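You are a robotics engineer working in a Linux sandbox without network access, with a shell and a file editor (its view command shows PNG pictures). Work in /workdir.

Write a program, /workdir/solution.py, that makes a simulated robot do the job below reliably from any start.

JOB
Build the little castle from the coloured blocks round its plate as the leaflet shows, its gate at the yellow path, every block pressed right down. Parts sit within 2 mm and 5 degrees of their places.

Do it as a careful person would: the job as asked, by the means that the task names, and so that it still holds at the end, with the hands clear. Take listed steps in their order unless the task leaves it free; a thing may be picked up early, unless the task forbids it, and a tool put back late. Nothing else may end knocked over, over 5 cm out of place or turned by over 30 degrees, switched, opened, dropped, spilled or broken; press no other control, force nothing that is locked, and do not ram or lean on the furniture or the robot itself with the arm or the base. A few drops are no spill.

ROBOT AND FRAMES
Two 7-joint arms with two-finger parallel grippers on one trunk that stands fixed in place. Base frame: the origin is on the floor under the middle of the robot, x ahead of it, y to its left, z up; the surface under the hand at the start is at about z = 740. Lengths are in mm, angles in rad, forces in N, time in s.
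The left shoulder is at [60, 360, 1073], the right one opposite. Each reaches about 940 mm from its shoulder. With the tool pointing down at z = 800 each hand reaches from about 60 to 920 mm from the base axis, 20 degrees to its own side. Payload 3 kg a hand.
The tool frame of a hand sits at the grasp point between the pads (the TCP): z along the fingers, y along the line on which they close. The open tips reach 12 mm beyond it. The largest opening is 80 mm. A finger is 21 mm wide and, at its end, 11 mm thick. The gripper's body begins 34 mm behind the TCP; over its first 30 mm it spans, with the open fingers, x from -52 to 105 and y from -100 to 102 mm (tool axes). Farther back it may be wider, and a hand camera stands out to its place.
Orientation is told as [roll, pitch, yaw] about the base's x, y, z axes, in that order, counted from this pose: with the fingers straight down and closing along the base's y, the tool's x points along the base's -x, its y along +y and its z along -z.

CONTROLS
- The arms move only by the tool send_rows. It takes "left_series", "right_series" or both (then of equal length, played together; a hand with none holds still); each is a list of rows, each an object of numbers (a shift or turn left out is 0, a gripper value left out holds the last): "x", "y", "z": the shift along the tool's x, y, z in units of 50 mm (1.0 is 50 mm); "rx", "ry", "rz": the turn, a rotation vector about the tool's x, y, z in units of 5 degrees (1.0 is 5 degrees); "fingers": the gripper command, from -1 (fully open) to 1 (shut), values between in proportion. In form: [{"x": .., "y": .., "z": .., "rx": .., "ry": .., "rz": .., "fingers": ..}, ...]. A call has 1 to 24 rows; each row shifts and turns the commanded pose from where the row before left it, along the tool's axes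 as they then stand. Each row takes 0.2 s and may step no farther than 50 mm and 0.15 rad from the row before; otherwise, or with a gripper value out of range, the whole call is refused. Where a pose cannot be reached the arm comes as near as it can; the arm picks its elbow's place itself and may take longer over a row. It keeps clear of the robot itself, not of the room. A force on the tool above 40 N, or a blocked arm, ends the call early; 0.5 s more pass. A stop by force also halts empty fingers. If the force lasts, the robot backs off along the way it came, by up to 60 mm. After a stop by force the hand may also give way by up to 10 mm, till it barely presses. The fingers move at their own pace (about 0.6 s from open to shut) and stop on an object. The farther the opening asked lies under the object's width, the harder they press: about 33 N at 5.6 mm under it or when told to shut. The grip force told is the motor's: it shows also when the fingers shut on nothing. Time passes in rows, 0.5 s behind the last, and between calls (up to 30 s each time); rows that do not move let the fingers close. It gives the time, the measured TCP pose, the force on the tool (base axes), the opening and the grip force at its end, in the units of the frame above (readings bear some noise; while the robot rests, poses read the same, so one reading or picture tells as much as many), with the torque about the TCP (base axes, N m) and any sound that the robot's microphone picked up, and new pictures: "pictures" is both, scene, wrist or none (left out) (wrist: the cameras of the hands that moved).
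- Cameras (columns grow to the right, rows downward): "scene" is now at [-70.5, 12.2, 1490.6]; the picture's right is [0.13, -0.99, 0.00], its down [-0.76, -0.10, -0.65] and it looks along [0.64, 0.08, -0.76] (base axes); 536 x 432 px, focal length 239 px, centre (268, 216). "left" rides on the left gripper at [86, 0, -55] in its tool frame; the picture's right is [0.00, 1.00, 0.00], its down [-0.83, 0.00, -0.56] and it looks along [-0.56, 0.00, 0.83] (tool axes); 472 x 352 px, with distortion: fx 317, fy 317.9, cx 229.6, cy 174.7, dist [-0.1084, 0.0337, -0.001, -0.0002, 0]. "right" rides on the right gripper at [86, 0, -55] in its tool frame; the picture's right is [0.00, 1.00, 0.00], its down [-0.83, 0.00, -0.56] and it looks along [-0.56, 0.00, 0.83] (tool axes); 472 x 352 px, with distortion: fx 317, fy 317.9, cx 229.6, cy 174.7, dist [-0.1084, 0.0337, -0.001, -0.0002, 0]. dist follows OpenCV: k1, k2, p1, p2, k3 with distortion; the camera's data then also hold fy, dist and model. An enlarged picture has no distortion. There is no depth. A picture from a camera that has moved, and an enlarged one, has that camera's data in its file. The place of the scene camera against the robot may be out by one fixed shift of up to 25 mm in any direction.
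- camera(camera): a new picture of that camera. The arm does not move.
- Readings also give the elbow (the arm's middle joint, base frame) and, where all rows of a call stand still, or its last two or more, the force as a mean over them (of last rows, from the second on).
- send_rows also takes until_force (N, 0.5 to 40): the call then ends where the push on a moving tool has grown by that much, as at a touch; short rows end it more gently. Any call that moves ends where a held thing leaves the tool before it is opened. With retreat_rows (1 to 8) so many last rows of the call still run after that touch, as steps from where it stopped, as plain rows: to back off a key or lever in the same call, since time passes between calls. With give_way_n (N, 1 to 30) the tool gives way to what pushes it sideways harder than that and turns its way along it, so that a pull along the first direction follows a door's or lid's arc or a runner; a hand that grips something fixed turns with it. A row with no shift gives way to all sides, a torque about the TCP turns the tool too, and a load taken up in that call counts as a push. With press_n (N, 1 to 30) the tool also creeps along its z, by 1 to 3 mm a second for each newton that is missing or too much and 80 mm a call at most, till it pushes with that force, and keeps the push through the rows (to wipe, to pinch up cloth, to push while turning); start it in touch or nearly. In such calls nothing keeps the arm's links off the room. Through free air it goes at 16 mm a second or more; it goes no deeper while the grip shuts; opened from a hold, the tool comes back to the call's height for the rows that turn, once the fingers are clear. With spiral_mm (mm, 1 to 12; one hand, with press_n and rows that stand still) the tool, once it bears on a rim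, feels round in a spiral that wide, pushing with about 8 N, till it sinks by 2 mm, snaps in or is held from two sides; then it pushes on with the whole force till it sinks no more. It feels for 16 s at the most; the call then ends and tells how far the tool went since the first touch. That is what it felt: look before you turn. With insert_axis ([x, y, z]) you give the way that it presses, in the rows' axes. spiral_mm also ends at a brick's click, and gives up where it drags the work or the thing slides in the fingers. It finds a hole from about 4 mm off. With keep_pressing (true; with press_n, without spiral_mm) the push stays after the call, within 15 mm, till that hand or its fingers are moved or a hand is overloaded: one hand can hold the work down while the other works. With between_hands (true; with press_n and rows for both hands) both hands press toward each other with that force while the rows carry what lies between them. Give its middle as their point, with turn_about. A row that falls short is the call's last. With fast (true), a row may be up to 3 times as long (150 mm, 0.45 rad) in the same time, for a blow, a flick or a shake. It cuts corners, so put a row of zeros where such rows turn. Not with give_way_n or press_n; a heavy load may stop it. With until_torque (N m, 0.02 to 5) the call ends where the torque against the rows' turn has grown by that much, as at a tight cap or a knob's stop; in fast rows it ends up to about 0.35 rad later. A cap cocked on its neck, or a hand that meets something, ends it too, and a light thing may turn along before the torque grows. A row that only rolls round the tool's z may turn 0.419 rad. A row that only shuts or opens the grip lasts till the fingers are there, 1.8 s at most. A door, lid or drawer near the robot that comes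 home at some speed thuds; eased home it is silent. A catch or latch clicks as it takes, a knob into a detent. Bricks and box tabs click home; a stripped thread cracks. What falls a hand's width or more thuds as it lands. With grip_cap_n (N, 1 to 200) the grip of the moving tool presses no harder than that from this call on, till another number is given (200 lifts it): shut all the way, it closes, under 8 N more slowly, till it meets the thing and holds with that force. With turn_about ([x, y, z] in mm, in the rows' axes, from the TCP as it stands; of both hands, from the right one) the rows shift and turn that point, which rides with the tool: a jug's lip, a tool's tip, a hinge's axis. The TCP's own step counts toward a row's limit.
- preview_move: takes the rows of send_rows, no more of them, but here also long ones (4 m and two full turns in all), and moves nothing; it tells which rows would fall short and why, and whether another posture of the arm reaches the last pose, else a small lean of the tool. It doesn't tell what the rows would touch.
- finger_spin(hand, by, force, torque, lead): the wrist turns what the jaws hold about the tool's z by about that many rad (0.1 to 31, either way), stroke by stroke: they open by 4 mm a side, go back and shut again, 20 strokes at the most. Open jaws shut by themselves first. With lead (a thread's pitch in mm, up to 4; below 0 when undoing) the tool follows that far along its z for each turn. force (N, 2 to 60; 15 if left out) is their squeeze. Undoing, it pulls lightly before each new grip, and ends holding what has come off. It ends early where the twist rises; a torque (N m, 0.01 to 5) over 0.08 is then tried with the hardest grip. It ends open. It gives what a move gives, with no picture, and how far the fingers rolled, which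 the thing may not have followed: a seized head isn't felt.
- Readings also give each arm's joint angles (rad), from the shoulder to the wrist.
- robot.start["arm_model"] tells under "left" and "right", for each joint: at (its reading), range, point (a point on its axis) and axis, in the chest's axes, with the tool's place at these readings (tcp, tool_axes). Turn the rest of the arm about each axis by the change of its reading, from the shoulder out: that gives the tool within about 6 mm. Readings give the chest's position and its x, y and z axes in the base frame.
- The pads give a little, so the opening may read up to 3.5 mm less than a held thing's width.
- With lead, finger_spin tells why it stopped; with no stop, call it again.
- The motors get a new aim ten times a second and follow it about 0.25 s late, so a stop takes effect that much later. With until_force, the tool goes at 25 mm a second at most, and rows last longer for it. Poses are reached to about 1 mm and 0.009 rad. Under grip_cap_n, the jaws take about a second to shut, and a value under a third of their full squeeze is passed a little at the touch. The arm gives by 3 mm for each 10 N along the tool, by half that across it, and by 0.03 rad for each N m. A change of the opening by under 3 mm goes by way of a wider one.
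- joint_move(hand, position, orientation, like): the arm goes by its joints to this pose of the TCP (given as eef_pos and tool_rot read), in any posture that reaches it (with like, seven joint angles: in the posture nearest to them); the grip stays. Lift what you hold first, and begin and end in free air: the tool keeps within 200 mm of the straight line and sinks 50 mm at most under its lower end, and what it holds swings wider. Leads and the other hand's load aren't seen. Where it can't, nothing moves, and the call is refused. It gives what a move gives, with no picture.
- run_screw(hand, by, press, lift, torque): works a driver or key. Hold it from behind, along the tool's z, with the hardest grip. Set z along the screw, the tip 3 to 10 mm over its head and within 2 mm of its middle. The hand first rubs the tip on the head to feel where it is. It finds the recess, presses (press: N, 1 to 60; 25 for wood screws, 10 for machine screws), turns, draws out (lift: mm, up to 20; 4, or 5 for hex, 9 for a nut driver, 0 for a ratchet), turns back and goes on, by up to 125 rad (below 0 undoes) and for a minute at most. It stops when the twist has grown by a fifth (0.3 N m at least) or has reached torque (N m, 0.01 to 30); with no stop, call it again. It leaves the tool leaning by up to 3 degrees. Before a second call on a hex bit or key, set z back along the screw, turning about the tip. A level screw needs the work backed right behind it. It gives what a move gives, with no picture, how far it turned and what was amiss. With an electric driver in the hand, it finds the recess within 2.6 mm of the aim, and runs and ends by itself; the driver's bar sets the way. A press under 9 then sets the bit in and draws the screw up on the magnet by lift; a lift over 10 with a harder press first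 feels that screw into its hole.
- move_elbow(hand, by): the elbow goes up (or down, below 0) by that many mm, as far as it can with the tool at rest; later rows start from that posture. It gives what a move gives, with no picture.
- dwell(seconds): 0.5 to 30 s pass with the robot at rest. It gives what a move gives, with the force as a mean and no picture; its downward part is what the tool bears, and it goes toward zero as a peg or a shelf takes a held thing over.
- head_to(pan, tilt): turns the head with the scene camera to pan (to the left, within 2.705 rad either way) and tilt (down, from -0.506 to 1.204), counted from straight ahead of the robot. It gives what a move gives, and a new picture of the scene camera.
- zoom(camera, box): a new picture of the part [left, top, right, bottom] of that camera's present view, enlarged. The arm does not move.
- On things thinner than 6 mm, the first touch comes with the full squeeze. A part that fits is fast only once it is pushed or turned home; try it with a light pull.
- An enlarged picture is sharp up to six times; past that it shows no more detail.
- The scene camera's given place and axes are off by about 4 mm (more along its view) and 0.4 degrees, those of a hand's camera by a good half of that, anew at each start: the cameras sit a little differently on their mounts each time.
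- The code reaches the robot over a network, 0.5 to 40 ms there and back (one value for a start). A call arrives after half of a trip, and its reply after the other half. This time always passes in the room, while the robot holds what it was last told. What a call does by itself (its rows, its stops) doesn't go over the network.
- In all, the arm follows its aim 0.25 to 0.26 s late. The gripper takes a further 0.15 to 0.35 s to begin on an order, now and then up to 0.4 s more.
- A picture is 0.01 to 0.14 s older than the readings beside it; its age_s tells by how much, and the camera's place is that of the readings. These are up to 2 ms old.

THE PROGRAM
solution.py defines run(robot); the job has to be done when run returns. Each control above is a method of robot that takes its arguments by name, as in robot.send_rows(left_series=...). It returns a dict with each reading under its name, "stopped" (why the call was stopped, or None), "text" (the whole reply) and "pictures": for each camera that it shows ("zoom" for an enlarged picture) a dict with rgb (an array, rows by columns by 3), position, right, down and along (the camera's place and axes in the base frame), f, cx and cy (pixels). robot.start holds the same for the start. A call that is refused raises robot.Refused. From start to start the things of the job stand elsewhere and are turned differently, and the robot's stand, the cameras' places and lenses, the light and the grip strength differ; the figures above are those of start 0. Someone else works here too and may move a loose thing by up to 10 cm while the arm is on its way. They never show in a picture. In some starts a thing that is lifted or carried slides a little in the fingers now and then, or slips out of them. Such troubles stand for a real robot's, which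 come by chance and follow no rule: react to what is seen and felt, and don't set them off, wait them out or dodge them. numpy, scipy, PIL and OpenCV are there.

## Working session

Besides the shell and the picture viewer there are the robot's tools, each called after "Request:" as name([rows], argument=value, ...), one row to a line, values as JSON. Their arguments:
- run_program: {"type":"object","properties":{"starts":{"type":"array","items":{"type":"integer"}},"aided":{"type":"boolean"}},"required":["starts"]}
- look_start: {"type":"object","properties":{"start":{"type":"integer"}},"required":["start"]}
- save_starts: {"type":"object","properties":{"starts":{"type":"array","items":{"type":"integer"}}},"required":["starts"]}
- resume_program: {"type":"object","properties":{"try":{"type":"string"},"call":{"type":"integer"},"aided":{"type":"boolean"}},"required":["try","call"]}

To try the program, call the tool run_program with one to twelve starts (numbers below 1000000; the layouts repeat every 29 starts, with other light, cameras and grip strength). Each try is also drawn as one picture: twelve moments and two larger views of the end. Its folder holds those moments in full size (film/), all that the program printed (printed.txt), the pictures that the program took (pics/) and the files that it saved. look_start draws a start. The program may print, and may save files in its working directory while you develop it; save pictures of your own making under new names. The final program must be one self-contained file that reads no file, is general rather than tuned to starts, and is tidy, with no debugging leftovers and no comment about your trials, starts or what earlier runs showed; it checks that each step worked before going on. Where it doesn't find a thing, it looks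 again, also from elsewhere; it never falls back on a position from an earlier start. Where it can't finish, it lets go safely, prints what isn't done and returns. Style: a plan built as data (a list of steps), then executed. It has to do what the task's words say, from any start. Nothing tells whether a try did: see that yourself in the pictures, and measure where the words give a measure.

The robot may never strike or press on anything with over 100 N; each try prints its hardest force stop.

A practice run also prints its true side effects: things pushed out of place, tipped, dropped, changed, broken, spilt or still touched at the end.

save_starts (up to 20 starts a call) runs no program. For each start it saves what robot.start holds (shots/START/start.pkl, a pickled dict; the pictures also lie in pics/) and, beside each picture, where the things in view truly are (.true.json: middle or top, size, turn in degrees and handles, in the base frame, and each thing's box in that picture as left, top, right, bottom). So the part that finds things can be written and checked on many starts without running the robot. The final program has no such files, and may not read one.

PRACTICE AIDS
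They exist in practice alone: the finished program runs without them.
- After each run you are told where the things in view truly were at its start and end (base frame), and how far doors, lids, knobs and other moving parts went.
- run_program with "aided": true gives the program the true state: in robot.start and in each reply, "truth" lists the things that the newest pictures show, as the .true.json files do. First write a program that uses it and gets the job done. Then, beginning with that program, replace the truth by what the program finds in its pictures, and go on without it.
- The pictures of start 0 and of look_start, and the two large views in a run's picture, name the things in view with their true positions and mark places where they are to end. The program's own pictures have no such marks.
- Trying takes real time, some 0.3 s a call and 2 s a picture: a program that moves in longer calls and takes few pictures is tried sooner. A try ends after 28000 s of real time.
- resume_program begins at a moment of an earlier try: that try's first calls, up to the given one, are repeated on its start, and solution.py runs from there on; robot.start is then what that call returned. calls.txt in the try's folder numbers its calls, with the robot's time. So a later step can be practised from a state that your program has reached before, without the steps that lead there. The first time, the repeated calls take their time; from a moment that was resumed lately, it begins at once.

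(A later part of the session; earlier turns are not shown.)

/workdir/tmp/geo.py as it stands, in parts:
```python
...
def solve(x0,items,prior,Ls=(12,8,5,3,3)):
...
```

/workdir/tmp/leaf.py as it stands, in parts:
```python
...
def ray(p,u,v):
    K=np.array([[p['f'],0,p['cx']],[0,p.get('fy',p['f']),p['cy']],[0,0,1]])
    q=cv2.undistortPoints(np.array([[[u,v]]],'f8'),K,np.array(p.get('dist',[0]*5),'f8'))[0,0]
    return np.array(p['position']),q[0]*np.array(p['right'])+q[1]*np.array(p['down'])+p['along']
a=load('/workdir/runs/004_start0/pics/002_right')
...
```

```bash
mkdir -p /workdir/src; cd /workdir/src
cat > a_head.py <<'E'
"""Build the block castle that the leaflet shows.

The hand cameras are calibrated on the plate, the loose blocks are found by fitting their
outlines, and each is then fetched, measured in the hand, pressed home and checked.
Lengths are in mm, angles in rad, forces in N. Poses are 4 x 4 matrices in the base frame.
"""
import itertools
from collections import namedtuple
from functools import lru_cache

import cv2
import numpy as np

# What a pixel shows.
WOOD, GREY, RED, GREEN, BLUE, YELLOW, UNSEEN = range(7)
COLOURS = {RED: "red", GREEN: "green", BLUE: "blue", YELLOW: "yellow"}
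BACKGROUND = (WOOD, GREY)

# Seen from the path, columns 0..7 run left to right and rows 0..3 front to back.
# A slot names the first stud that its block covers and the way that the block runs from there.
Slot = namedtuple("Slot", "step colour studs column row course runs")
PLAN = [
    Slot(2, BLUE, 3, 0, 1, 0, "back"),
    Slot(2, BLUE, 3, 7, 1, 0, "back"),
    Slot(3, RED, 3, 0, 0, 0, "across"),
    Slot(3, RED, 3, 5, 0, 0, "across"),
    Slot(4, GREEN, 1, 0, 3, 1, "back"),
    Slot(4, GREEN, 1, 7, 3, 1, "back"),
    Slot(4, YELLOW, 2, 0, 0, 1, "back"),
    Slot(4, YELLOW, 2, 7, 0, 1, "back"),
    Slot(5, GREEN, 2, 1, 0, 1, "across"),
    Slot(5, GREEN, 2, 5, 0, 1, "across"),
    Slot(6, RED, 4, 2, 0, 2, "across"),
    Slot(7, BLUE, 2, 0, 0, 2, "across"),
    Slot(7, BLUE, 2, 6, 0, 2, "across"),
    Slot(8, YELLOW, 1, 0, 0, 3, "across"),
    Slot(8, YELLOW, 2, 3, 0, 3, "across"),
    Slot(8, YELLOW, 1, 7, 0, 3, "across"),
    Slot(9, RED, 1, 0, 0, 4, "across"),
]

# A block's frame lies in the middle of its underside: x along it, z toward the studs.
PITCH = 33.0
WIDTH = 32.4
COURSE = 38.0
HEIGHT = 58.0
STUD_HALF = 13.7

# The plate's frame lies in the middle of its top face: x away from the path, y to the left.
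TABLE_Z = 740.0
PLATE_HALF = (93.3, 147.3)
PLATE_THICK = 9.0
FIRST_ROW = -37.2
PATH_HALF, PATH_DEPTH = 31.1, 38.0

# The leaflet's frame lies in the middle of its lower edge: x toward its back.
LEAFLET_HALF, LEAFLET_LENGTH, LEAFLET_LEAN = 212.0, 300.0, 0.52

PAD_CENTRE = 3.5    # along the tool's z
GRIP_HEIGHT = 36.0  # of the TCP in a block: the fingertips clear the studs of the course below
PRESS_FORCE = 16.0
ATTEMPTS = 10


class Mishap(Exception):
    """A step did not go as planned."""


# ---------------------------------------------------------------- geometry

def turn(vector):
    return cv2.Rodrigues(np.asarray(vector, float))[0]


def turn_vector(rotation):
    sine = (rotation - rotation.T)[[2, 0, 1], [1, 2, 0]] / 2
    length = np.linalg.norm(sine)
    angle = np.arctan2(length, (np.trace(rotation) - 1) / 2)
    return sine * angle / length if length > 1e-9 else cv2.Rodrigues(rotation)[0][:, 0]


def frame(position=(0, 0, 0), rotation=np.eye(3)):
    pose = np.eye(4)
    pose[:3, :3], pose[:3, 3] = rotation, position
    return pose


def spin(vector):
    return frame(rotation=turn(vector))


def level(x, y, z, yaw):
    return frame((x, y, z), turn((0, 0, yaw)))


def lifted(pose, height):
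    return frame((0, 0, height)) @ pose


def inverse(pose):
    return frame(-pose[:3, :3].T @ pose[:3, 3], pose[:3, :3].T)


def transform(pose, points):
    return np.asarray(points, float) @ pose[:3, :3].T + pose[:3, 3]


def heading(pose):
    return np.arctan2(pose[1, 0], pose[0, 0])


def wrap(angle):
    return (angle + np.pi) % (2 * np.pi) - np.pi


def apart(first, second):
    """The distance and the angle between two poses."""
    step = inverse(first) @ second
    return np.linalg.norm(step[:3, 3]), np.linalg.norm(turn_vector(step[:3, :3]))


def pointing_down(roll, pitch, yaw):
    return turn((0, 0, yaw)) @ turn((0, pitch, 0)) @ turn((roll, 0, 0)) @ np.diag([-1.0, 1.0, -1.0])


def corners(low, high):
    return np.array(list(itertools.product(*zip(low, high))), float)


# A shape is a list of convex parts, each given by its vertices.

def rounded_rectangle(half_x, half_y, radius, z):
    return np.array([(sx * (half_x - radius + radius * np.cos(a)), sy * (half_y - radius + radius * np.sin(a)), z)
                     for sx in (1, -1) for sy in (1, -1) for a in np.linspace(0, np.pi / 2, 3)])


def stud_part(x, y, base):
    angles = np.linspace(0, 2 * np.pi, 24, endpoint=False)
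    ring = np.c_[np.cos(angles), np.sin(angles)]
    ring /= (np.abs(ring) ** 2.67).sum(1, keepdims=True) ** (1 / 2.67)
    profile = [(STUD_HALF, 0.0)] + [(STUD_HALF - 8 * (1 - np.cos(a)), HEIGHT - COURSE - 6.5 * (1 - np.sin(a)))
                                    for a in np.linspace(0, np.pi / 2, 5)]
    return np.vstack([np.c_[ring * half + (x, y), np.full(len(ring), base + z)] for half, z in profile])


def half_length(studs):
    return (PITCH * (studs - 1) + WIDTH) / 2


def stud_places(studs):
    return PITCH * (np.arange(studs) - (studs - 1) / 2)


@lru_cache(None)
def block_shape(studs):
    body = np.vstack([rounded_rectangle(half_length(studs) - inset, WIDTH / 2 - inset, 1.5, z)
                      for inset, z in ((0.1, 0), (0.1, COURSE - 0.8), (0.9, COURSE))])
    return [body] + [stud_part(x, 0, COURSE) for x in stud_places(studs)]


PLATE_SHAPE = [np.vstack([rounded_rectangle(*PLATE_HALF, 3, z) for z in (-0.5, 0.5 - PLATE_THICK)])] + [
    stud_part(FIRST_ROW + PITCH * row, y, 0) for row in range(4) for y in stud_places(8)]
PATH_SHAPE = [corners((-PLATE_HALF[0], -PATH_HALF, 0), (PATH_DEPTH - PLATE_HALF[0], PATH_HALF, 0.1))]
LEAFLET_SHAPE = [transform(spin((0, LEAFLET_LEAN, 0)), corners((0, -LEAFLET_HALF, 0), (2, LEAFLET_HALF, LEAFLET_LENGTH)))]


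class Boxes:
    """Solid boxes, each given as (pose, low corner, high corner)."""

    def __init__(self, boxes):
        self.into = np.array([inverse(pose @ frame(np.add(low, high) / 2)) for pose, low, high in boxes])
        self.half = np.array([np.subtract(high, low) / 2 for _, low, high in boxes])[:, None]

    def local(self, points):
        return points @ self.into[:, :3, :3].transpose(0, 2, 1) + self.into[:, None, :3, 3]

    def distance(self, points):
        """From each point to the nearest box; below zero inside one."""
        beyond = np.abs(self.local(points)) - self.half
        outside = np.sqrt((np.maximum(beyond, 0) ** 2).sum(2))
        return (outside + np.minimum(beyond.max(2), 0)).min(0)

    def hide(self, points, eye):
        """Which of the points a box hides from the eye."""
        start = self.local(eye[None])
        way = self.local(points) - start + 1e-9
        first, second = (-self.half - start) / way, (self.half - start) / way
        enters, leaves = np.minimum(first, second).max(2), np.maximum(first, second).min(2)
        return ((enters < leaves) & (enters < 0.99) & (leaves > 0)).any(0)


class Block:
    def __init__(self, colour, studs, pose):
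        self.colour, self.studs, self.pose = colour, studs, pose
        self.shape = block_shape(studs)

    def at(self, pose):
        return Block(self.colour, self.studs, pose)

    def centre(self):
        return transform(self.pose, (0, 0, HEIGHT / 2))

    def upright(self):
        return self.pose[2, 2] > 0.98

    def boxes(self):
        half, reach = half_length(self.studs), stud_places(self.studs)[-1] + STUD_HALF
        return [(self.pose, (-half, -WIDTH / 2, 0), (half, WIDTH / 2, COURSE)),
                (self.pose, (-reach, -STUD_HALF, COURSE), (reach, STUD_HALF, HEIGHT))]

E
cat > b_vision.py <<'E'

# ---------------------------------------------------------------- pictures

def classify(rgb):
    """Label pixels by their colour ratios, which light and shade hardly change."""
    log = np.log(cv2.GaussianBlur(rgb, (0, 0), 0.7) + 4)
    redness, yellowness = log[..., 0] - log[..., 1], log[..., 1] - log[..., 2]
    labels = np.full(redness.shape, WOOD, np.uint8)
    labels[redness + yellowness < 0.45] = GREY
    labels[yellowness - 2 * redness > 0.6] = YELLOW
    labels[redness < -0.24] = GREEN
    labels[yellowness < -0.12] = BLUE
    labels[redness > 0.72] = RED
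    return labels


def sample(image, pixels, interpolation=cv2.INTER_NEAREST, outside=UNSEEN):
    pixels = pixels.astype(np.float32)
    return cv2.remap(image, pixels[..., 0], pixels[..., 1], interpolation, borderValue=outside)


def grown(mask, radius):
    size = 2 * int(round(radius)) + 1
    return cv2.dilate(mask.astype(np.uint8), cv2.getStructuringElement(cv2.MORPH_ELLIPSE, (size, size))) > 0


class Picture:
    """An undistorted, labelled picture. A hand's picture is placed by the tool and the arm's mount."""

    def __init__(self, data, arm=None):
        self.focal = np.array([data["f"], data.get("fy", data["f"])])
        self.middle = np.array([data["cx"], data["cy"]]) - 0.5
        rgb = data["rgb"]
        if data.get("dist") is not None:
            matrix = np.vstack([np.c_[np.diag(self.focal), self.middle], (0, 0, 1)])
            rgb = cv2.undistort(rgb, matrix, np.array(data["dist"], float))
        self.rgb = rgb.astype(np.float32)
        self.labels = classify(self.rgb)
        if arm is None:
            self.camera = frame(data["position"], np.c_[data["right"], data["down"], data["along"]])
        else:
            self.tool = arm.tool
            self.camera = arm.tool @ arm.mount
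            fingers = grown(self.silhouette(finger_shape(arm.gap + 3), arm.tool), 14)
            self.labels[fingers & np.isin(self.labels, BACKGROUND)] = UNSEEN

    def pixels(self, points):
        """Where points given in the camera's frame show."""
        return points[..., :2] / np.maximum(points[..., 2:], 5.0) * self.focal + self.middle

    def project(self, points):
        return self.pixels(transform(inverse(self.camera), points))

    def scale(self, point):
        """Pixels per mm at a point."""
        return self.focal[0] / max(transform(inverse(self.camera), point)[2], 30.0)

    def shows(self, point, margin=0.0):
        pixel, border = self.project(point), margin * self.scale(point)
        return bool(np.all(pixel > border) and np.all(pixel < np.array(self.labels.shape[::-1]) - border))

    def fill(self, parts):
        mask = np.zeros(self.labels.shape, np.uint8)
        for pixels in parts:
            hull = cv2.convexHull(np.clip(pixels * 16, -3e5, 3e5).round().astype(np.int32))
            cv2.fillConvexPoly(mask, hull, 1, shift=4)
        return mask

    def silhouette(self, shape, pose):
        return self.fill([self.project(transform(pose, part)) for part in shape]) > 0

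    def outline(self, shape, relative):
        """Points on the outline of a shape posed in the camera's frame, with their pixels and normals."""
        parts = [self.pixels(transform(relative, part)) for part in shape]
        points, normals = [], []
        for part, pixels in zip(shape, parts):
            first = cv2.convexHull(pixels.astype(np.float32), returnPoints=False)[:, 0]
            second = np.roll(first, -1)
            sides = pixels[second] - pixels[first]
            lengths = np.hypot(*sides.T) + 1e-9
            ends = np.cumsum(lengths)
            marks = np.arange(1.0, ends[-1], max(3.0, ends[-1] / 400))
            side = np.searchsorted(ends, marks)
            back = ((ends[side] - marks) / lengths[side])[:, None]
            points.append(part[first[side]] * back + part[second[side]] * (1 - back))
            normals.append(sides[side, ::-1] * (1, -1) / lengths[side, None])
        points, normals = np.vstack(points), np.vstack(normals)
        pixels = self.pixels(transform(relative, points))
        if len(points):
            free = sample(self.fill(parts), (pixels + 2.5 * normals)[None])[0] == 0
            points, pixels, normals = points[free], pixels[free], normals[free]
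        return points, pixels, normals

    def edges(self, pixels, normals, inside, outside, reach):
        """How far along each normal the nearest change from inside to outside lies; nan for none."""
        steps = np.arange(-reach - 3, reach + 3.1, 0.5)
        labels = sample(self.labels, pixels[:, None] + normals[:, None] * steps[:, None])
        within, beyond = np.isin(labels, inside), np.isin(labels, outside)
        windows = np.lib.stride_tricks.sliding_window_view
        changes = windows(within, 12, 1)[..., :6].all(2) & ~within[:, 6:-5] & windows(beyond, 12, 1)[..., 9:].all(2)
        places = steps[5:-6] + 0.25
        offsets = places[np.where(changes, np.abs(places), np.inf).argmin(1)]
        across = np.arange(-2.5, 2.6, 0.5)
        for _ in range(2):
            line = pixels[:, None] + normals[:, None] * (offsets[:, None] + across)[..., None]
            colours = sample(self.rgb, line, cv2.INTER_LINEAR)
            colours = colours - colours[:, -1:]
            contrast = (colours[:, 0] ** 2).sum(1)
            share = np.clip((colours * colours[:, :1]).sum(2) / (contrast[:, None] + 1), 0, 1)
            offsets = offsets + share.sum(1) / 2 - 2.75
        return np.where(changes.any(1) & (contrast > 100), offsets, np.nan)


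# A shape seen in a picture: relative(values) is its pose in the camera's frame,
# inside and outside are the labels at its outline, and screen holds what may hide it.
Sight = namedtuple("Sight", "picture shape relative inside outside screen", defaults=(None,))


def find_outline(sight, values, reach):
    """The outline points of a sight that meet an edge within reach (mm), their normals and those edges."""
    picture, relative = sight.picture, sight.relative(values)
    points, pixels, normals = picture.outline(sight.shape, relative)
    if len(points) and sight.screen is not None:
        shown = ~sight.screen.hide(transform(picture.camera @ relative, points), picture.camera[:3, 3])
        points, pixels, normals = points[shown], pixels[shown], normals[shown]
    if not len(points):
        return points, normals, pixels, 1.0
    span = max(3.0, reach * picture.focal[0] / max(relative[2, 3], 30.0))
    offsets = picture.edges(pixels, normals, sight.inside, sight.outside, span)
    met = np.isfinite(offsets)
    return points[met], normals[met], pixels[met] + normals[met] * offsets[met, None], span


def fit(start, spreads, sights, reaches):
    """Adjust the values until the outlines lie on the pictures' edges.

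    Gives the values and the number of outline points that agree with them.
    """
    start = np.array(start, float)
    values, stiffness, agreeing = start.copy(), 1 / np.array(spreads, float) ** 2, 0
    for reach in reaches:
        outlines = [find_outline(sight, values, reach) for sight in sights]

        def misfit(trial):
            return np.concatenate([np.zeros(0)] + [
                ((sight.picture.pixels(transform(sight.relative(trial), points)) - edges) * normals).sum(1)
                for sight, (points, normals, edges, _) in zip(sights, outlines)])

        errors = misfit(values)
        if len(errors) < 10:
            return values, 0
        tolerance = np.concatenate([np.full(len(points), span / 4) for points, _, _, span in outlines])
        slopes = np.stack([(misfit(values + 1e-4 * axis) - errors) / 1e-4 for axis in np.eye(len(values))], 1)
        step = np.zeros(len(values))
        for _ in range(8):
            weights = 1 / (1 + ((errors + slopes @ step) / tolerance) ** 2)
            step = -np.linalg.solve(slopes.T @ (slopes * weights[:, None]) + np.diag(stiffness),
                                    slopes.T @ (weights * errors) + stiffness * (values - start))
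        values = values + step
        agreeing = int((np.abs(errors + slopes @ step) < 2 * tolerance).sum())
    return values, agreeing


def fit_thing(shape, colour, pose_of, spreads, pictures, reaches, screen=None):
    """The pose, among those of pose_of(values), in which a one-coloured shape suits the pictures best."""
    outside = [label for label in (*BACKGROUND, *COLOURS) if label != colour] if colour in COLOURS else [WOOD]
    sights = [Sight(picture, shape, lambda values, view=inverse(picture.camera): view @ pose_of(values),
                    [colour], outside, screen) for picture in pictures]
    values, agreeing = fit(np.zeros(len(spreads)), spreads, sights, reaches)
    return pose_of(values), agreeing


def sliding(pose, pivot):
    """Poses reached by shifting along x and y and turning about the upright through pivot."""
    return lambda values: level(*(pivot + (values[0], values[1], 0)), values[2]) @ frame(-pivot) @ pose


Match = namedtuple("Match", "seen fill spill gain")


def match(block, pictures, others=()):
    """How well a block explains the pictures.

    seen: the area of its colour in its silhouettes; fill: the share of that against background;
    spill: the share of its surroundings with its colour that no other block accounts for.
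    """
    own = empty = spilt = around = 0.0
    for picture in pictures:
        scale = picture.scale(block.centre())
        inside = picture.silhouette(block.shape, block.pose)
        coloured = picture.labels == block.colour
        for other in others:
            if other.colour == block.colour and np.linalg.norm(other.centre() - block.centre()) < 250:
                coloured &= ~grown(picture.silhouette(other.shape, other.pose), 1 + scale)
        away = cv2.distanceTransform((~inside).astype(np.uint8), cv2.DIST_L2, 3)
        ring = (away > 1 + 1.5 * scale) & (away < 1 + 6 * scale)
        own += (inside & coloured).sum() / scale ** 2
        empty += (picture.labels[inside] <= GREY).sum() / scale ** 2
        spilt += (ring & coloured).sum() / scale ** 2
        around += ring.sum() / scale ** 2
    return Match(own, own / (own + empty + 1), spilt / (around + 1), own - 2 * empty)


class Map:
    """A grid of cells on a level plane."""

    def __init__(self, low, high, cell):
        self.low, self.cell = np.array(low, float), cell
        self.x, self.y = np.meshgrid(np.arange(low[0], high[0], cell), np.arange(low[1], high[1], cell), indexing="ij")

    def points(self, z):
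        return np.stack([self.x, self.y, np.full(self.x.shape, z)], -1)

    def labels(self, picture, z):
        return sample(picture.labels, picture.project(self.points(z)))

    def search(self, layers, patterns, radius, yaws, window=np.s_[:, :]):
        """The (x, y, yaw) at which the patterns, functions of local x and y, suit their layers best."""
        ticks = np.arange(-(radius // self.cell), radius // self.cell + 1) * self.cell
        x, y = np.meshgrid(ticks, ticks, indexing="ij")
        best = (-np.inf,)
        for yaw in yaws:
            local = np.cos(yaw) * x + np.sin(yaw) * y, np.cos(yaw) * y - np.sin(yaw) * x
            score = sum(cv2.filter2D(layer[window].astype(np.float32), -1, pattern(*local).astype(np.float32),
                                     borderType=cv2.BORDER_CONSTANT) for layer, pattern in zip(layers, patterns))
            cell = np.unravel_index(score.argmax(), score.shape)
            best = max(best, (score[cell], self.x[window][cell], self.y[window][cell], yaw))
        return best[1:]


def rectangle(x, y, low, high, half_y):
    return (x >= low) & (x <= high) & (np.abs(y) <= half_y)


def spot_plate(picture, low, high):
    """Roughly where the grey plate with its yellow path lies."""
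    grid = Map(low, high, 4.0)
    labels = grid.labels(picture, TABLE_Z + PLATE_THICK)
    half_x, half_y = PLATE_HALF

    def plate(x, y):
        return 2.0 * rectangle(x, y, -half_x, half_x, half_y) - rectangle(x, y, -half_x - 30, half_x + 30, half_y + 30)

    def path(x, y):
        return 4.0 * rectangle(x, y, -half_x, PATH_DEPTH - half_x, PATH_HALF)

    grey = (labels == GREY) - 1.0 * (labels == WOOD)
    x, y, yaw = grid.search([grey, (labels == YELLOW) - 0.5 * (labels == GREY)], [plate, path], 220,
                            np.radians(np.arange(-180, 180, 4)))
    pose = level(x, y, TABLE_Z + PLATE_THICK, yaw)
    found = (picture.labels[picture.silhouette(PLATE_SHAPE, pose)] == GREY).sum()
    return pose if found > 0.5 * 4 * half_x * half_y * picture.scale(pose[:3, 3]) ** 2 * -picture.camera[2, 2] else None


def calibrate(pictures, mount, plate):
    """The camera's mount and the plate's pose that together explain one hand's pictures of the plate."""
    def mount_of(values):
        return mount @ frame(values[:3], turn(values[3:6]))

    def plate_of(values):
        return level(*(plate[:3, 3] + values[6:9]), heading(plate) + values[9])

    sights = []
    for picture in pictures:
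        def relative(values, tool=picture.tool):
            return inverse(tool @ mount_of(values)) @ plate_of(values)
        sights += [Sight(picture, PLATE_SHAPE, relative, [GREY], [WOOD]),
                   Sight(picture, PATH_SHAPE, relative, [YELLOW, WOOD], [GREY])]
    values, agreeing = fit(np.zeros(10), [1] * 3 + [0.003] * 3 + [10, 10, 0.5, 0.1], sights, (14, 9, 5, 3, 2, 2))
    if agreeing < 120 * len(pictures):
        raise Mishap("the plate's outline is not clear in the hand's pictures")
    return mount_of(values), plate_of(values)


def find_leaflet(pictures, plate):
    """The pose of the leaflet, from its pale lower edge behind the plate."""
    grid = Map(plate[:2, 3] + (PLATE_HALF[0], -600), plate[:2, 3] + (650, 600), 4.0)
    views = [grid.labels(picture, TABLE_Z + 2) for picture in pictures]
    pale, wood = (sum(1.0 * (labels == label) for labels in views) for label in BACKGROUND[::-1])
    layer = (pale - 2 * wood) / (pale + 2 * wood + 0.5)

    def edge(x, y):
        return 2.0 * rectangle(x, y, 0, 30, LEAFLET_HALF) - rectangle(x, y, -30, 30, LEAFLET_HALF + 30)

    x, y, yaw = grid.search([layer], [edge], 250, heading(plate) + np.radians(np.arange(-40, 41, 2)))
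    pose = level(x, y, TABLE_Z + 2, yaw)
    pose, agreeing = fit_thing(LEAFLET_SHAPE, GREY, sliding(pose, pose[:3, 3]), (10, 10, 0.1),
                               [picture for picture in pictures if picture.shows(pose[:3, 3], -100)], (10, 6, 3))
    return pose if agreeing > 60 else None


def resting(studs, table):
    """The ways in which a block can rest: poses over the middle of its body, the upright one first."""
    middle, quarter = frame((0, 0, -COURSE / 2)), np.pi / 2
    poses = [frame((0, 0, table)),
             frame((0, 0, table + WIDTH / 2), turn((quarter, 0, 0))) @ middle,
             frame((0, 0, table + HEIGHT), turn((2 * quarter, 0, 0)))]
    if studs > 1:
        poses.append(frame((0, 0, table + half_length(studs)), turn((0, quarter, 0))) @ middle)
    return poses


def best_views(pictures, point, count=3):
    def slant(picture):
        ray = point - picture.camera[:3, 3]
        return np.linalg.norm(ray) ** 2 / -ray[2]
    showing = [picture for picture in pictures if picture.shows(point, 45)]
    return sorted(showing or [picture for picture in pictures if picture.shows(point)], key=slant)[:count]


def settle(block, pictures, reaches, others):
    """The block, slid on the table to where its outline suits the pictures."""
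    screen = Boxes([box for other in others for box in other.boxes()]) if others else None
    pose, _ = fit_thing(block.shape, block.colour, sliding(block.pose, block.centre()), (8, 8, 0.3),
                        pictures, reaches, screen)
    return block.at(pose)


def identify(grid, patch, window, colour, pictures, table, others):
    """The block that best explains a patch of footprint, if any does."""
    views = best_views(pictures, grid.points(table + 25)[patch].mean(0))
    places = {}
    for studs in {slot.studs for slot in PLAN if slot.colour == colour} | {1}:
        def footprint(x, y, half=half_length(studs)):
            return rectangle(x, y, -half, half, WIDTH / 2)
        places[studs] = grid.search([2.0 * patch - 1], [footprint], 72, np.radians(np.arange(0, 180, 7.5)), window)

    def tried(studs, rest, quarters):
        x, y, yaw = places[1 if abs(rest[2, 0]) > 0.5 else studs]
        guess = Block(colour, studs, level(x, y, 0, yaw + quarters * np.pi / 2) @ rest)
        block = settle(guess, views, (9, 5, 3, 2), others)
        return match(block, views, others), block

    sizes = sorted({slot.studs for slot in PLAN if slot.colour == colour})
    trials = [tried(studs, resting(studs, table)[0], 0) for studs in sizes]
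    fit_of, block = max(trials, key=lambda trial: trial[0].gain)
    if fit_of.fill < 0.9 or fit_of.spill > 0.03:
        trials += [tried(studs, rest, quarters) for studs in sizes for rest in resting(studs, table)[1:]
                   for quarters in ((0, 2) if studs > 1 and abs(rest[2, 0]) < 0.5 else range(4))]
        fit_of, block = max(trials, key=lambda trial: trial[0].gain * (1.03 if trial[1].upright() else 1))
    return block if fit_of.fill > 0.8 and fit_of.seen > 600 else None


def find_blocks(pictures, grid, table, fixed, built):
    """The blocks on the table, found where all views agree that a column is filled with one colour."""
    votes = np.zeros((UNSEEN + 1, *grid.x.shape))
    for picture in pictures:
        castle = np.zeros(picture.labels.shape, bool)
        for block in built:
            castle |= picture.silhouette(block.shape, block.pose)
        labels = np.where(grown(castle, 2), UNSEEN, picture.labels).astype(np.uint8)
        for height in (5, 16, 27):
            votes += sample(labels, picture.project(grid.points(table + height))) == np.arange(UNSEEN + 1)[:, None, None]
    free = fixed.distance(grid.points(table + 5).reshape(-1, 3)).reshape(grid.x.shape) > 0
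    leading = votes[RED:UNSEEN].argmax(0) + RED
    blocks = []
    for colour in COLOURS:
        filled = free & (leading == colour) & (votes[colour] >= 3) & (votes[colour] > 5 * (votes[WOOD] + votes[GREY]))
        while True:
            filled = cv2.morphologyEx(filled.astype(np.uint8), cv2.MORPH_OPEN, np.ones((4, 4), np.uint8))
            count, parts, stats, _ = cv2.connectedComponentsWithStats(filled, connectivity=4)
            if count < 2 or stats[1:, cv2.CC_STAT_AREA].max() * grid.cell ** 2 < 350:
                break
            largest = 1 + stats[1:, cv2.CC_STAT_AREA].argmax()
            left, top, width, height = stats[largest, :4]
            window = np.s_[max(top - 25, 0):top + height + 25, max(left - 25, 0):left + width + 25]
            patch = parts == largest
            block = identify(grid, patch, window, colour, pictures, table, blocks + built)
            if block is not None:
                covered = Boxes(block.boxes()).distance(grid.points(table + 27)[patch]) < 7
                if covered.any():
                    blocks.append(block)
                    patch[patch] = covered
            filled[patch] = 0
    return blocks

E
cat > c_arm.py <<'E'

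# ---------------------------------------------------------------- the arms

NOMINAL_MOUNT = frame((86, 0, -55), turn((0, -0.597, 0)) @ turn((0, 0, np.pi / 2)))
OPEN = 80.0


def finger_shape(gap):
    """Both fingers in the tool's frame: each a tip and a shank that flares outward."""
    inner = gap / 2
    tip = corners((-10.5, inner, -5), (10.5, inner + 13, 12))
    shank = np.array([(x, inner + y, z) for x in (-10.5, 10.5)
                      for y, z in ((7, -3), (13, -3), (26, -25), (26, -36), (12, -36))], float)
    return [part * (1, side, 1) for part in (tip, shank) for side in (1, -1)]


def surface(low, high, spacing):
    """Points on the faces of a box."""
    axes = [np.linspace(a, b, int(np.ceil((b - a) / spacing)) + 1) for a, b in zip(low, high)]
    points = np.array(list(itertools.product(*axes)))
    return points[((points == low) | (points == high)).any(1)]


@lru_cache(None)
def hand_spheres(gap):
    """The hand as spheres (x, y, z, radius) in the tool's frame."""
    groups = []
    for part in finger_shape(gap):
        between = (part[:, None] + part[None]).reshape(-1, 3) / 2
        groups.append((np.unique(between, axis=0), 0))
    groups += [(surface((-14, -96, -60), (14, 96, -40), 16), 7),
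               (surface((-16, -88, -92), (16, 88, -62), 30), 18),
               (surface((-44, -10, -78), (-36, 10, -56), 22), 11),
               (surface((82, -5, -68), (96, 5, -52), 16), 13),
               (np.array([(40, 0, -90), (62, 0, -77)]), 13),
               (np.array([(0, 0, z) for z in (-120, -160, -200, -250)]), 60),
               (np.array([(52, 52, -135), (52, -52, -135), (-52, 52, -135), (-52, -52, -135)]), 36)]
    return np.vstack([np.c_[points, np.full(len(points), radius)] for points, radius in groups])


class Arm:
    """One arm: where it is, where it was told to be, and how it gets elsewhere."""

    def __init__(self, robot, name):
        self.robot, self.name = robot, name
        self.side = 1 if name == "left" else -1
        self.shoulder = np.array([60.0, 360.0 * self.side, 1073.0])
        self.mount = NOMINAL_MOUNT
        self.read(robot.start)
        self.aim = self.tool

    def read(self, reply):
        self.tool = frame(reply[self.name + "_eef_pos"], pointing_down(*reply[self.name + "_tool_rot"]))
        self.gap = reply[self.name + "_finger_gap"]

    def look(self):
        return Picture(self.robot.camera(camera=self.name)["pictures"][self.name], self)

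    def angles(self, pose):
        """The tool's lean from straight down, its yaw as the wrist counts it, and the middle of that range."""
        axis = np.cross((0, 0, -1), pose[:3, 2])
        lean = axis * np.arccos(np.clip(-pose[2, 2], -1, 1)) / (np.linalg.norm(axis) + 1e-12)
        upright = turn(-lean) @ pose[:3, :3]
        outward = pose[:3, 3] - self.shoulder
        middle = np.arctan2(outward[1], outward[0]) - self.side * np.pi / 4
        return lean, middle + wrap(np.arctan2(-upright[0, 1], upright[1, 1]) - middle), middle

    def wrist(self, pose):
        behind = transform(pose, (0, 0, -207))
        inward = self.shoulder - behind
        inward -= pose[:3, 2] * (inward @ pose[:3, 2])
        return behind + 88 * inward / np.linalg.norm(inward)

    def reaches(self, pose, slack=0.0):
        lean, yaw, middle = self.angles(pose)
        stretch = np.linalg.norm(self.wrist(pose) - self.shoulder)
        return 225 - slack < stretch < 710 + slack and abs(yaw - middle) < 2.65 + slack / 50 and np.linalg.norm(lean) < 1.1

    def between(self, start, goal, shares):
        """Poses on the straight way from start to goal, turning the way that the wrist allows."""
        (lean, yaw, _), (goal_lean, goal_yaw, _) = self.angles(start), self.angles(goal)
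        return [frame(start[:3, 3] + share * (goal[:3, 3] - start[:3, 3]),
                      turn(lean + share * (goal_lean - lean)) @ pointing_down(0, 0, yaw + share * (goal_yaw - yaw)))
                for share in shares]

    def steps(self, start, goal, length, angle):
        """How many steps of this length and angle the way takes."""
        (lean, yaw, _), (goal_lean, goal_yaw, _) = self.angles(start), self.angles(goal)
        turning = np.linalg.norm(goal_lean - lean) + abs(goal_yaw - yaw)
        return int(np.ceil(max(np.linalg.norm(goal[:3, 3] - start[:3, 3]) / length, turning / angle, 1)))

    def way(self, start, goal, length, angle):
        count = self.steps(start, goal, length, angle)
        return self.between(start, goal, np.arange(1, count + 1) / count)

    def rows(self, poses):
        rows = []
        for before, after in zip([self.aim] + poses, poses):
            step = inverse(before) @ after
            numbers = np.r_[step[:3, 3] / 50, np.degrees(turn_vector(step[:3, :3])) / 5]
            rows.append(dict(zip(("x", "y", "z", "rx", "ry", "rz"), numbers.tolist())))
        return rows

    def can_follow(self, stations):
        """Whether the robot says that it can pass through these poses in turn."""
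        poses = []
        for start, goal in zip([self.aim] + stations, stations):
            poses += self.way(start, goal, 400, 1.2)
        try:
            reply = self.robot.preview_move(**{self.name + "_series": self.rows(poses[:24])})
        except self.robot.Refused:
            return True
        return "fall short" not in reply["text"]

    def send(self, poses, gap=None, **options):
        """Run through the poses, one a row. Gives the reason if the robot stopped early."""
        for first in range(0, len(poses), 24):
            batch = poses[first:first + 24]
            rows = self.rows(batch)
            if gap is not None:
                rows[0]["fingers"] = 1 - 2 * min(gap, OPEN) / OPEN
            reply = self.robot.send_rows(**{self.name + "_series": rows}, **options)
            self.read(reply)
            short = "out of reach" in reply["text"]
            self.aim = self.tool if reply["stopped"] or short else batch[-1]
            if reply["stopped"] or short:
                return reply["stopped"] or "a pose is out of reach"
        return None

    def move(self, goal, gap=None):
        """Go straight to a pose through free air, starting and ending gently."""
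        count = self.steps(self.aim, goal, 31, 0.093) + 1
        shares = np.arange(1, count + 1) / count
        reason = self.send(self.between(self.aim, goal, shares ** 2 * (3 - 2 * shares)), gap)
        if reason:
            raise Mishap(reason)
        if apart(self.tool, goal)[0] > 5:
            self.aim = self.tool

    def trim(self, goal):
        """Bring the measured pose onto the goal."""
        for _ in range(3):
            distance, angle = apart(self.tool, goal)
            if distance < 0.45 and angle < 0.008:
                break
            error = turn_vector(goal[:3, :3] @ self.tool[:3, :3].T)
            share = 1.0 if angle > 0.02 else 0.5 if angle > 0.006 else 0.0
            self.move(frame(self.aim[:3, 3] + goal[:3, 3] - self.tool[:3, 3], turn(share * error) @ self.aim[:3, :3]))

    def feel(self, direction, stages, force):
        """Advance by stages of (distance, step) till the push has grown by force. Gives whether it did."""
        marks = np.cumsum(np.concatenate([
            np.full(int(np.ceil(distance / step)), distance / np.ceil(distance / step)) for distance, step in stages]))
        reason = self.send([frame(mark * np.array(direction)) @ self.aim for mark in marks], until_force=force)
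        if reason and "force" not in reason:
            raise Mishap(reason)
        return bool(reason)

    def fingers(self, gap):
        self.send([self.aim], gap)

E
cat > ../make.sh <<'E'
#!/bin/bash
cd /workdir
cat src/a_head.py src/b_vision.py src/c_arm.py src/d_world.py src/e_build.py > solution.py
[ "$1" = final ] || cat src/dev.py ${1:+src/$1.py} >> solution.py
python3 -m py_compile solution.py
E
chmod +x ../make.sh
```

```text
(no output)
```

```bash
cd /workdir; ls; cat make.sh; cat src/a_head.py
```

```text
base.py
make.sh
pics
runs
shots
solution.py
src
start0
tmp
#!/bin/bash
cd /workdir
cat src/a_head.py src/b_vision.py src/c_arm.py src/d_world.py src/e_build.py > solution.py
[ "$1" = final ] || cat src/dev.py ${1:+src/$1.py} >> solution.py
python3 -m py_compile solution.py
"""Build the block castle that the leaflet shows.

The hand cameras are calibrated on the plate, the loose blocks are found by fitting their
outlines, and each is then fetched, measured in the hand, pressed home and checked.
Lengths are in mm, angles in rad, forces in N. Poses are 4 x 4 matrices in the base frame.
"""
import itertools
from collections import namedtuple
from functools import lru_cache

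import cv2
import numpy as np

# What a pixel shows.
WOOD, GREY, RED, GREEN, BLUE, YELLOW, UNSEEN = range(7)
COLOURS = {RED: "red", GREEN: "green", BLUE: "blue", YELLOW: "yellow"}
BACKGROUND = (WOOD, GREY)

# Seen from the path, columns 0..7 run left to right and rows 0..3 front to back.
# A slot names the first stud that its block covers and the way that the block runs from there.
Slot = namedtuple("Slot", "step colour studs column row course runs")
PLAN = [
    Slot(2, BLUE, 3, 0, 1, 0, "back"),
    Slot(2, BLUE, 3, 7, 1, 0, "back"),
    Slot(3, RED, 3, 0, 0, 0, "across"),
    Slot(3, RED, 3, 5, 0, 0, "across"),
    Slot(4, GREEN, 1, 0, 3, 1, "back"),
    Slot(4, GREEN, 1, 7, 3, 1, "back"),
    Slot(4, YELLOW, 2, 0, 0, 1, "back"),
    Slot(4, YELLOW, 2, 7, 0, 1, "back"),
    Slot(5, GREEN, 2, 1, 0, 1, "across"),
    Slot(5, GREEN, 2, 5, 0, 1, "across"),
    Slot(6, RED, 4, 2, 0, 2, "across"),
    Slot(7, BLUE, 2, 0, 0, 2, "across"),
    Slot(7, BLUE, 2, 6, 0, 2, "across"),
    Slot(8, YELLOW, 1, 0, 0, 3, "across"),
    Slot(8, YELLOW, 2, 3, 0, 3, "across"),
    Slot(8, YELLOW, 1, 7, 0, 3, "across"),
    Slot(9, RED, 1, 0, 0, 4, "across"),
]

# A block's frame lies in the middle of its underside: x along it, z toward the studs.
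PITCH = 33.0
WIDTH = 32.4
COURSE = 38.0
HEIGHT = 58.0
STUD_HALF = 13.7

# The plate's frame lies in the middle of its top face: x away from the path, y to the left.
TABLE_Z = 740.0
PLATE_HALF = (93.3, 147.3)
PLATE_THICK = 9.0
FIRST_ROW = -37.2
PATH_HALF, PATH_DEPTH = 31.1, 38.0

# The leaflet's frame lies in the middle of its lower edge: x toward its back.
LEAFLET_HALF, LEAFLET_LENGTH, LEAFLET_LEAN = 212.0, 300.0, 0.52

PAD_CENTRE = 3.5    # along the tool's z
GRIP_HEIGHT = 36.0  # of the TCP in a block: the fingertips clear the studs of the course below
PRESS_FORCE = 16.0
ATTEMPTS = 10


class Mishap(Exception):
    """A step did not go as planned."""


# ---------------------------------------------------------------- geometry

def turn(vector):
    return cv2.Rodrigues(np.asarray(vector, float))[0]


def turn_vector(rotation):
    sine = (rotation - rotation.T)[[2, 0, 1], [1, 2, 0]] / 2
    length = np.linalg.norm(sine)
    angle = np.arctan2(length, (np.trace(rotation) - 1) / 2)
    return sine * angle / length if length > 1e-9 else cv2.Rodrigues(rotation)[0][:, 0]


def frame(position=(0, 0, 0), rotation=np.eye(3)):
    pose = np.eye(4)
    pose[:3, :3], pose[:3, 3] = rotation, position
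    return pose


def spin(vector):
    return frame(rotation=turn(vector))


def level(x, y, z, yaw):
    return frame((x, y, z), turn((0, 0, yaw)))


def lifted(pose, height):
    return frame((0, 0, height)) @ pose


def inverse(pose):
    return frame(-pose[:3, :3].T @ pose[:3, 3], pose[:3, :3].T)


def transform(pose, points):
    return np.asarray(points, float) @ pose[:3, :3].T + pose[:3, 3]


def heading(pose):
    return np.arctan2(pose[1, 0], pose[0, 0])


def wrap(angle):
    return (angle + np.pi) % (2 * np.pi) - np.pi


def apart(first, second):
    """The distance and the angle between two poses."""
    step = inverse(first) @ second
    return np.linalg.norm(step[:3, 3]), np.linalg.norm(turn_vector(step[:3, :3]))


def pointing_down(roll, pitch, yaw):
    return turn((0, 0, yaw)) @ turn((0, pitch, 0)) @ turn((roll, 0, 0)) @ np.diag([-1.0, 1.0, -1.0])


def corners(low, high):
    return np.array(list(itertools.product(*zip(low, high))), float)


# A shape is a list of convex parts, each given by its vertices.

def rounded_rectangle(half_x, half_y, radius, z):
    return np.array([(sx * (half_x - radius + radius * np.cos(a)), sy * (half_y - radius + radius * np.sin(a)), z)
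                     for sx in (1, -1) for sy in (1, -1) for a in np.linspace(0, np.pi / 2, 3)])


def stud_part(x, y, base):
    angles = np.linspace(0, 2 * np.pi, 24, endpoint=False)
    ring = np.c_[np.cos(angles), np.sin(angles)]
    ring /= (np.abs(ring) ** 2.67).sum(1, keepdims=True) ** (1 / 2.67)
    profile = [(STUD_HALF, 0.0)] + [(STUD_HALF - 8 * (1 - np.cos(a)), HEIGHT - COURSE - 6.5 * (1 - np.sin(a)))
                                    for a in np.linspace(0, np.pi / 2, 5)]
    return np.vstack([np.c_[ring * half + (x, y), np.full(len(ring), base + z)] for half, z in profile])


def half_length(studs):
    return (PITCH * (studs - 1) + WIDTH) / 2


def stud_places(studs):
    return PITCH * (np.arange(studs) - (studs - 1) / 2)


@lru_cache(None)
def block_shape(studs):
    body = np.vstack([rounded_rectangle(half_length(studs) - inset, WIDTH / 2 - inset, 1.5, z)
                      for inset, z in ((0.1, 0), (0.1, COURSE - 0.8), (0.9, COURSE))])
    return [body] + [stud_part(x, 0, COURSE) for x in stud_places(studs)]


PLATE_SHAPE = [np.vstack([rounded_rectangle(*PLATE_HALF, 3, z) for z in (-0.5, 0.5 - PLATE_THICK)])] + [
    stud_part(FIRST_ROW + PITCH * row, y, 0) for row in range(4) for y in stud_places(8)]
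PATH_SHAPE = [corners((-PLATE_HALF[0], -PATH_HALF, 0), (PATH_DEPTH - PLATE_HALF[0], PATH_HALF, 0.1))]
LEAFLET_SHAPE = [transform(spin((0, LEAFLET_LEAN, 0)), corners((0, -LEAFLET_HALF, 0), (2, LEAFLET_HALF, LEAFLET_LENGTH)))]


class Boxes:
    """Solid boxes, each given as (pose, low corner, high corner)."""

    def __init__(self, boxes):
        self.into = np.array([inverse(pose @ frame(np.add(low, high) / 2)) for pose, low, high in boxes])
        self.half = np.array([np.subtract(high, low) / 2 for _, low, high in boxes])[:, None]

    def local(self, points):
        return points @ self.into[:, :3, :3].transpose(0, 2, 1) + self.into[:, None, :3, 3]

    def distance(self, points):
        """From each point to the nearest box; below zero inside one."""
        beyond = np.abs(self.local(points)) - self.half
        outside = np.sqrt((np.maximum(beyond, 0) ** 2).sum(2))
        return (outside + np.minimum(beyond.max(2), 0)).min(0)

    def hide(self, points, eye):
        """Which of the points a box hides from the eye."""
        start = self.local(eye[None])
        way = self.local(points) - start + 1e-9
        first, second = (-self.half - start) / way, (self.half - start) / way
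        enters, leaves = np.minimum(first, second).max(2), np.maximum(first, second).min(2)
        return ((enters < leaves) & (enters < 0.99) & (leaves > 0)).any(0)


class Block:
    def __init__(self, colour, studs, pose):
        self.colour, self.studs, self.pose = colour, studs, pose
        self.shape = block_shape(studs)

    def at(self, pose):
        return Block(self.colour, self.studs, pose)

    def centre(self):
        return transform(self.pose, (0, 0, HEIGHT / 2))

    def upright(self):
        return self.pose[2, 2] > 0.98

    def boxes(self):
        half, reach = half_length(self.studs), stud_places(self.studs)[-1] + STUD_HALF
        return [(self.pose, (-half, -WIDTH / 2, 0), (half, WIDTH / 2, COURSE)),
                (self.pose, (-reach, -STUD_HALF, COURSE), (reach, STUD_HALF, HEIGHT))]
```

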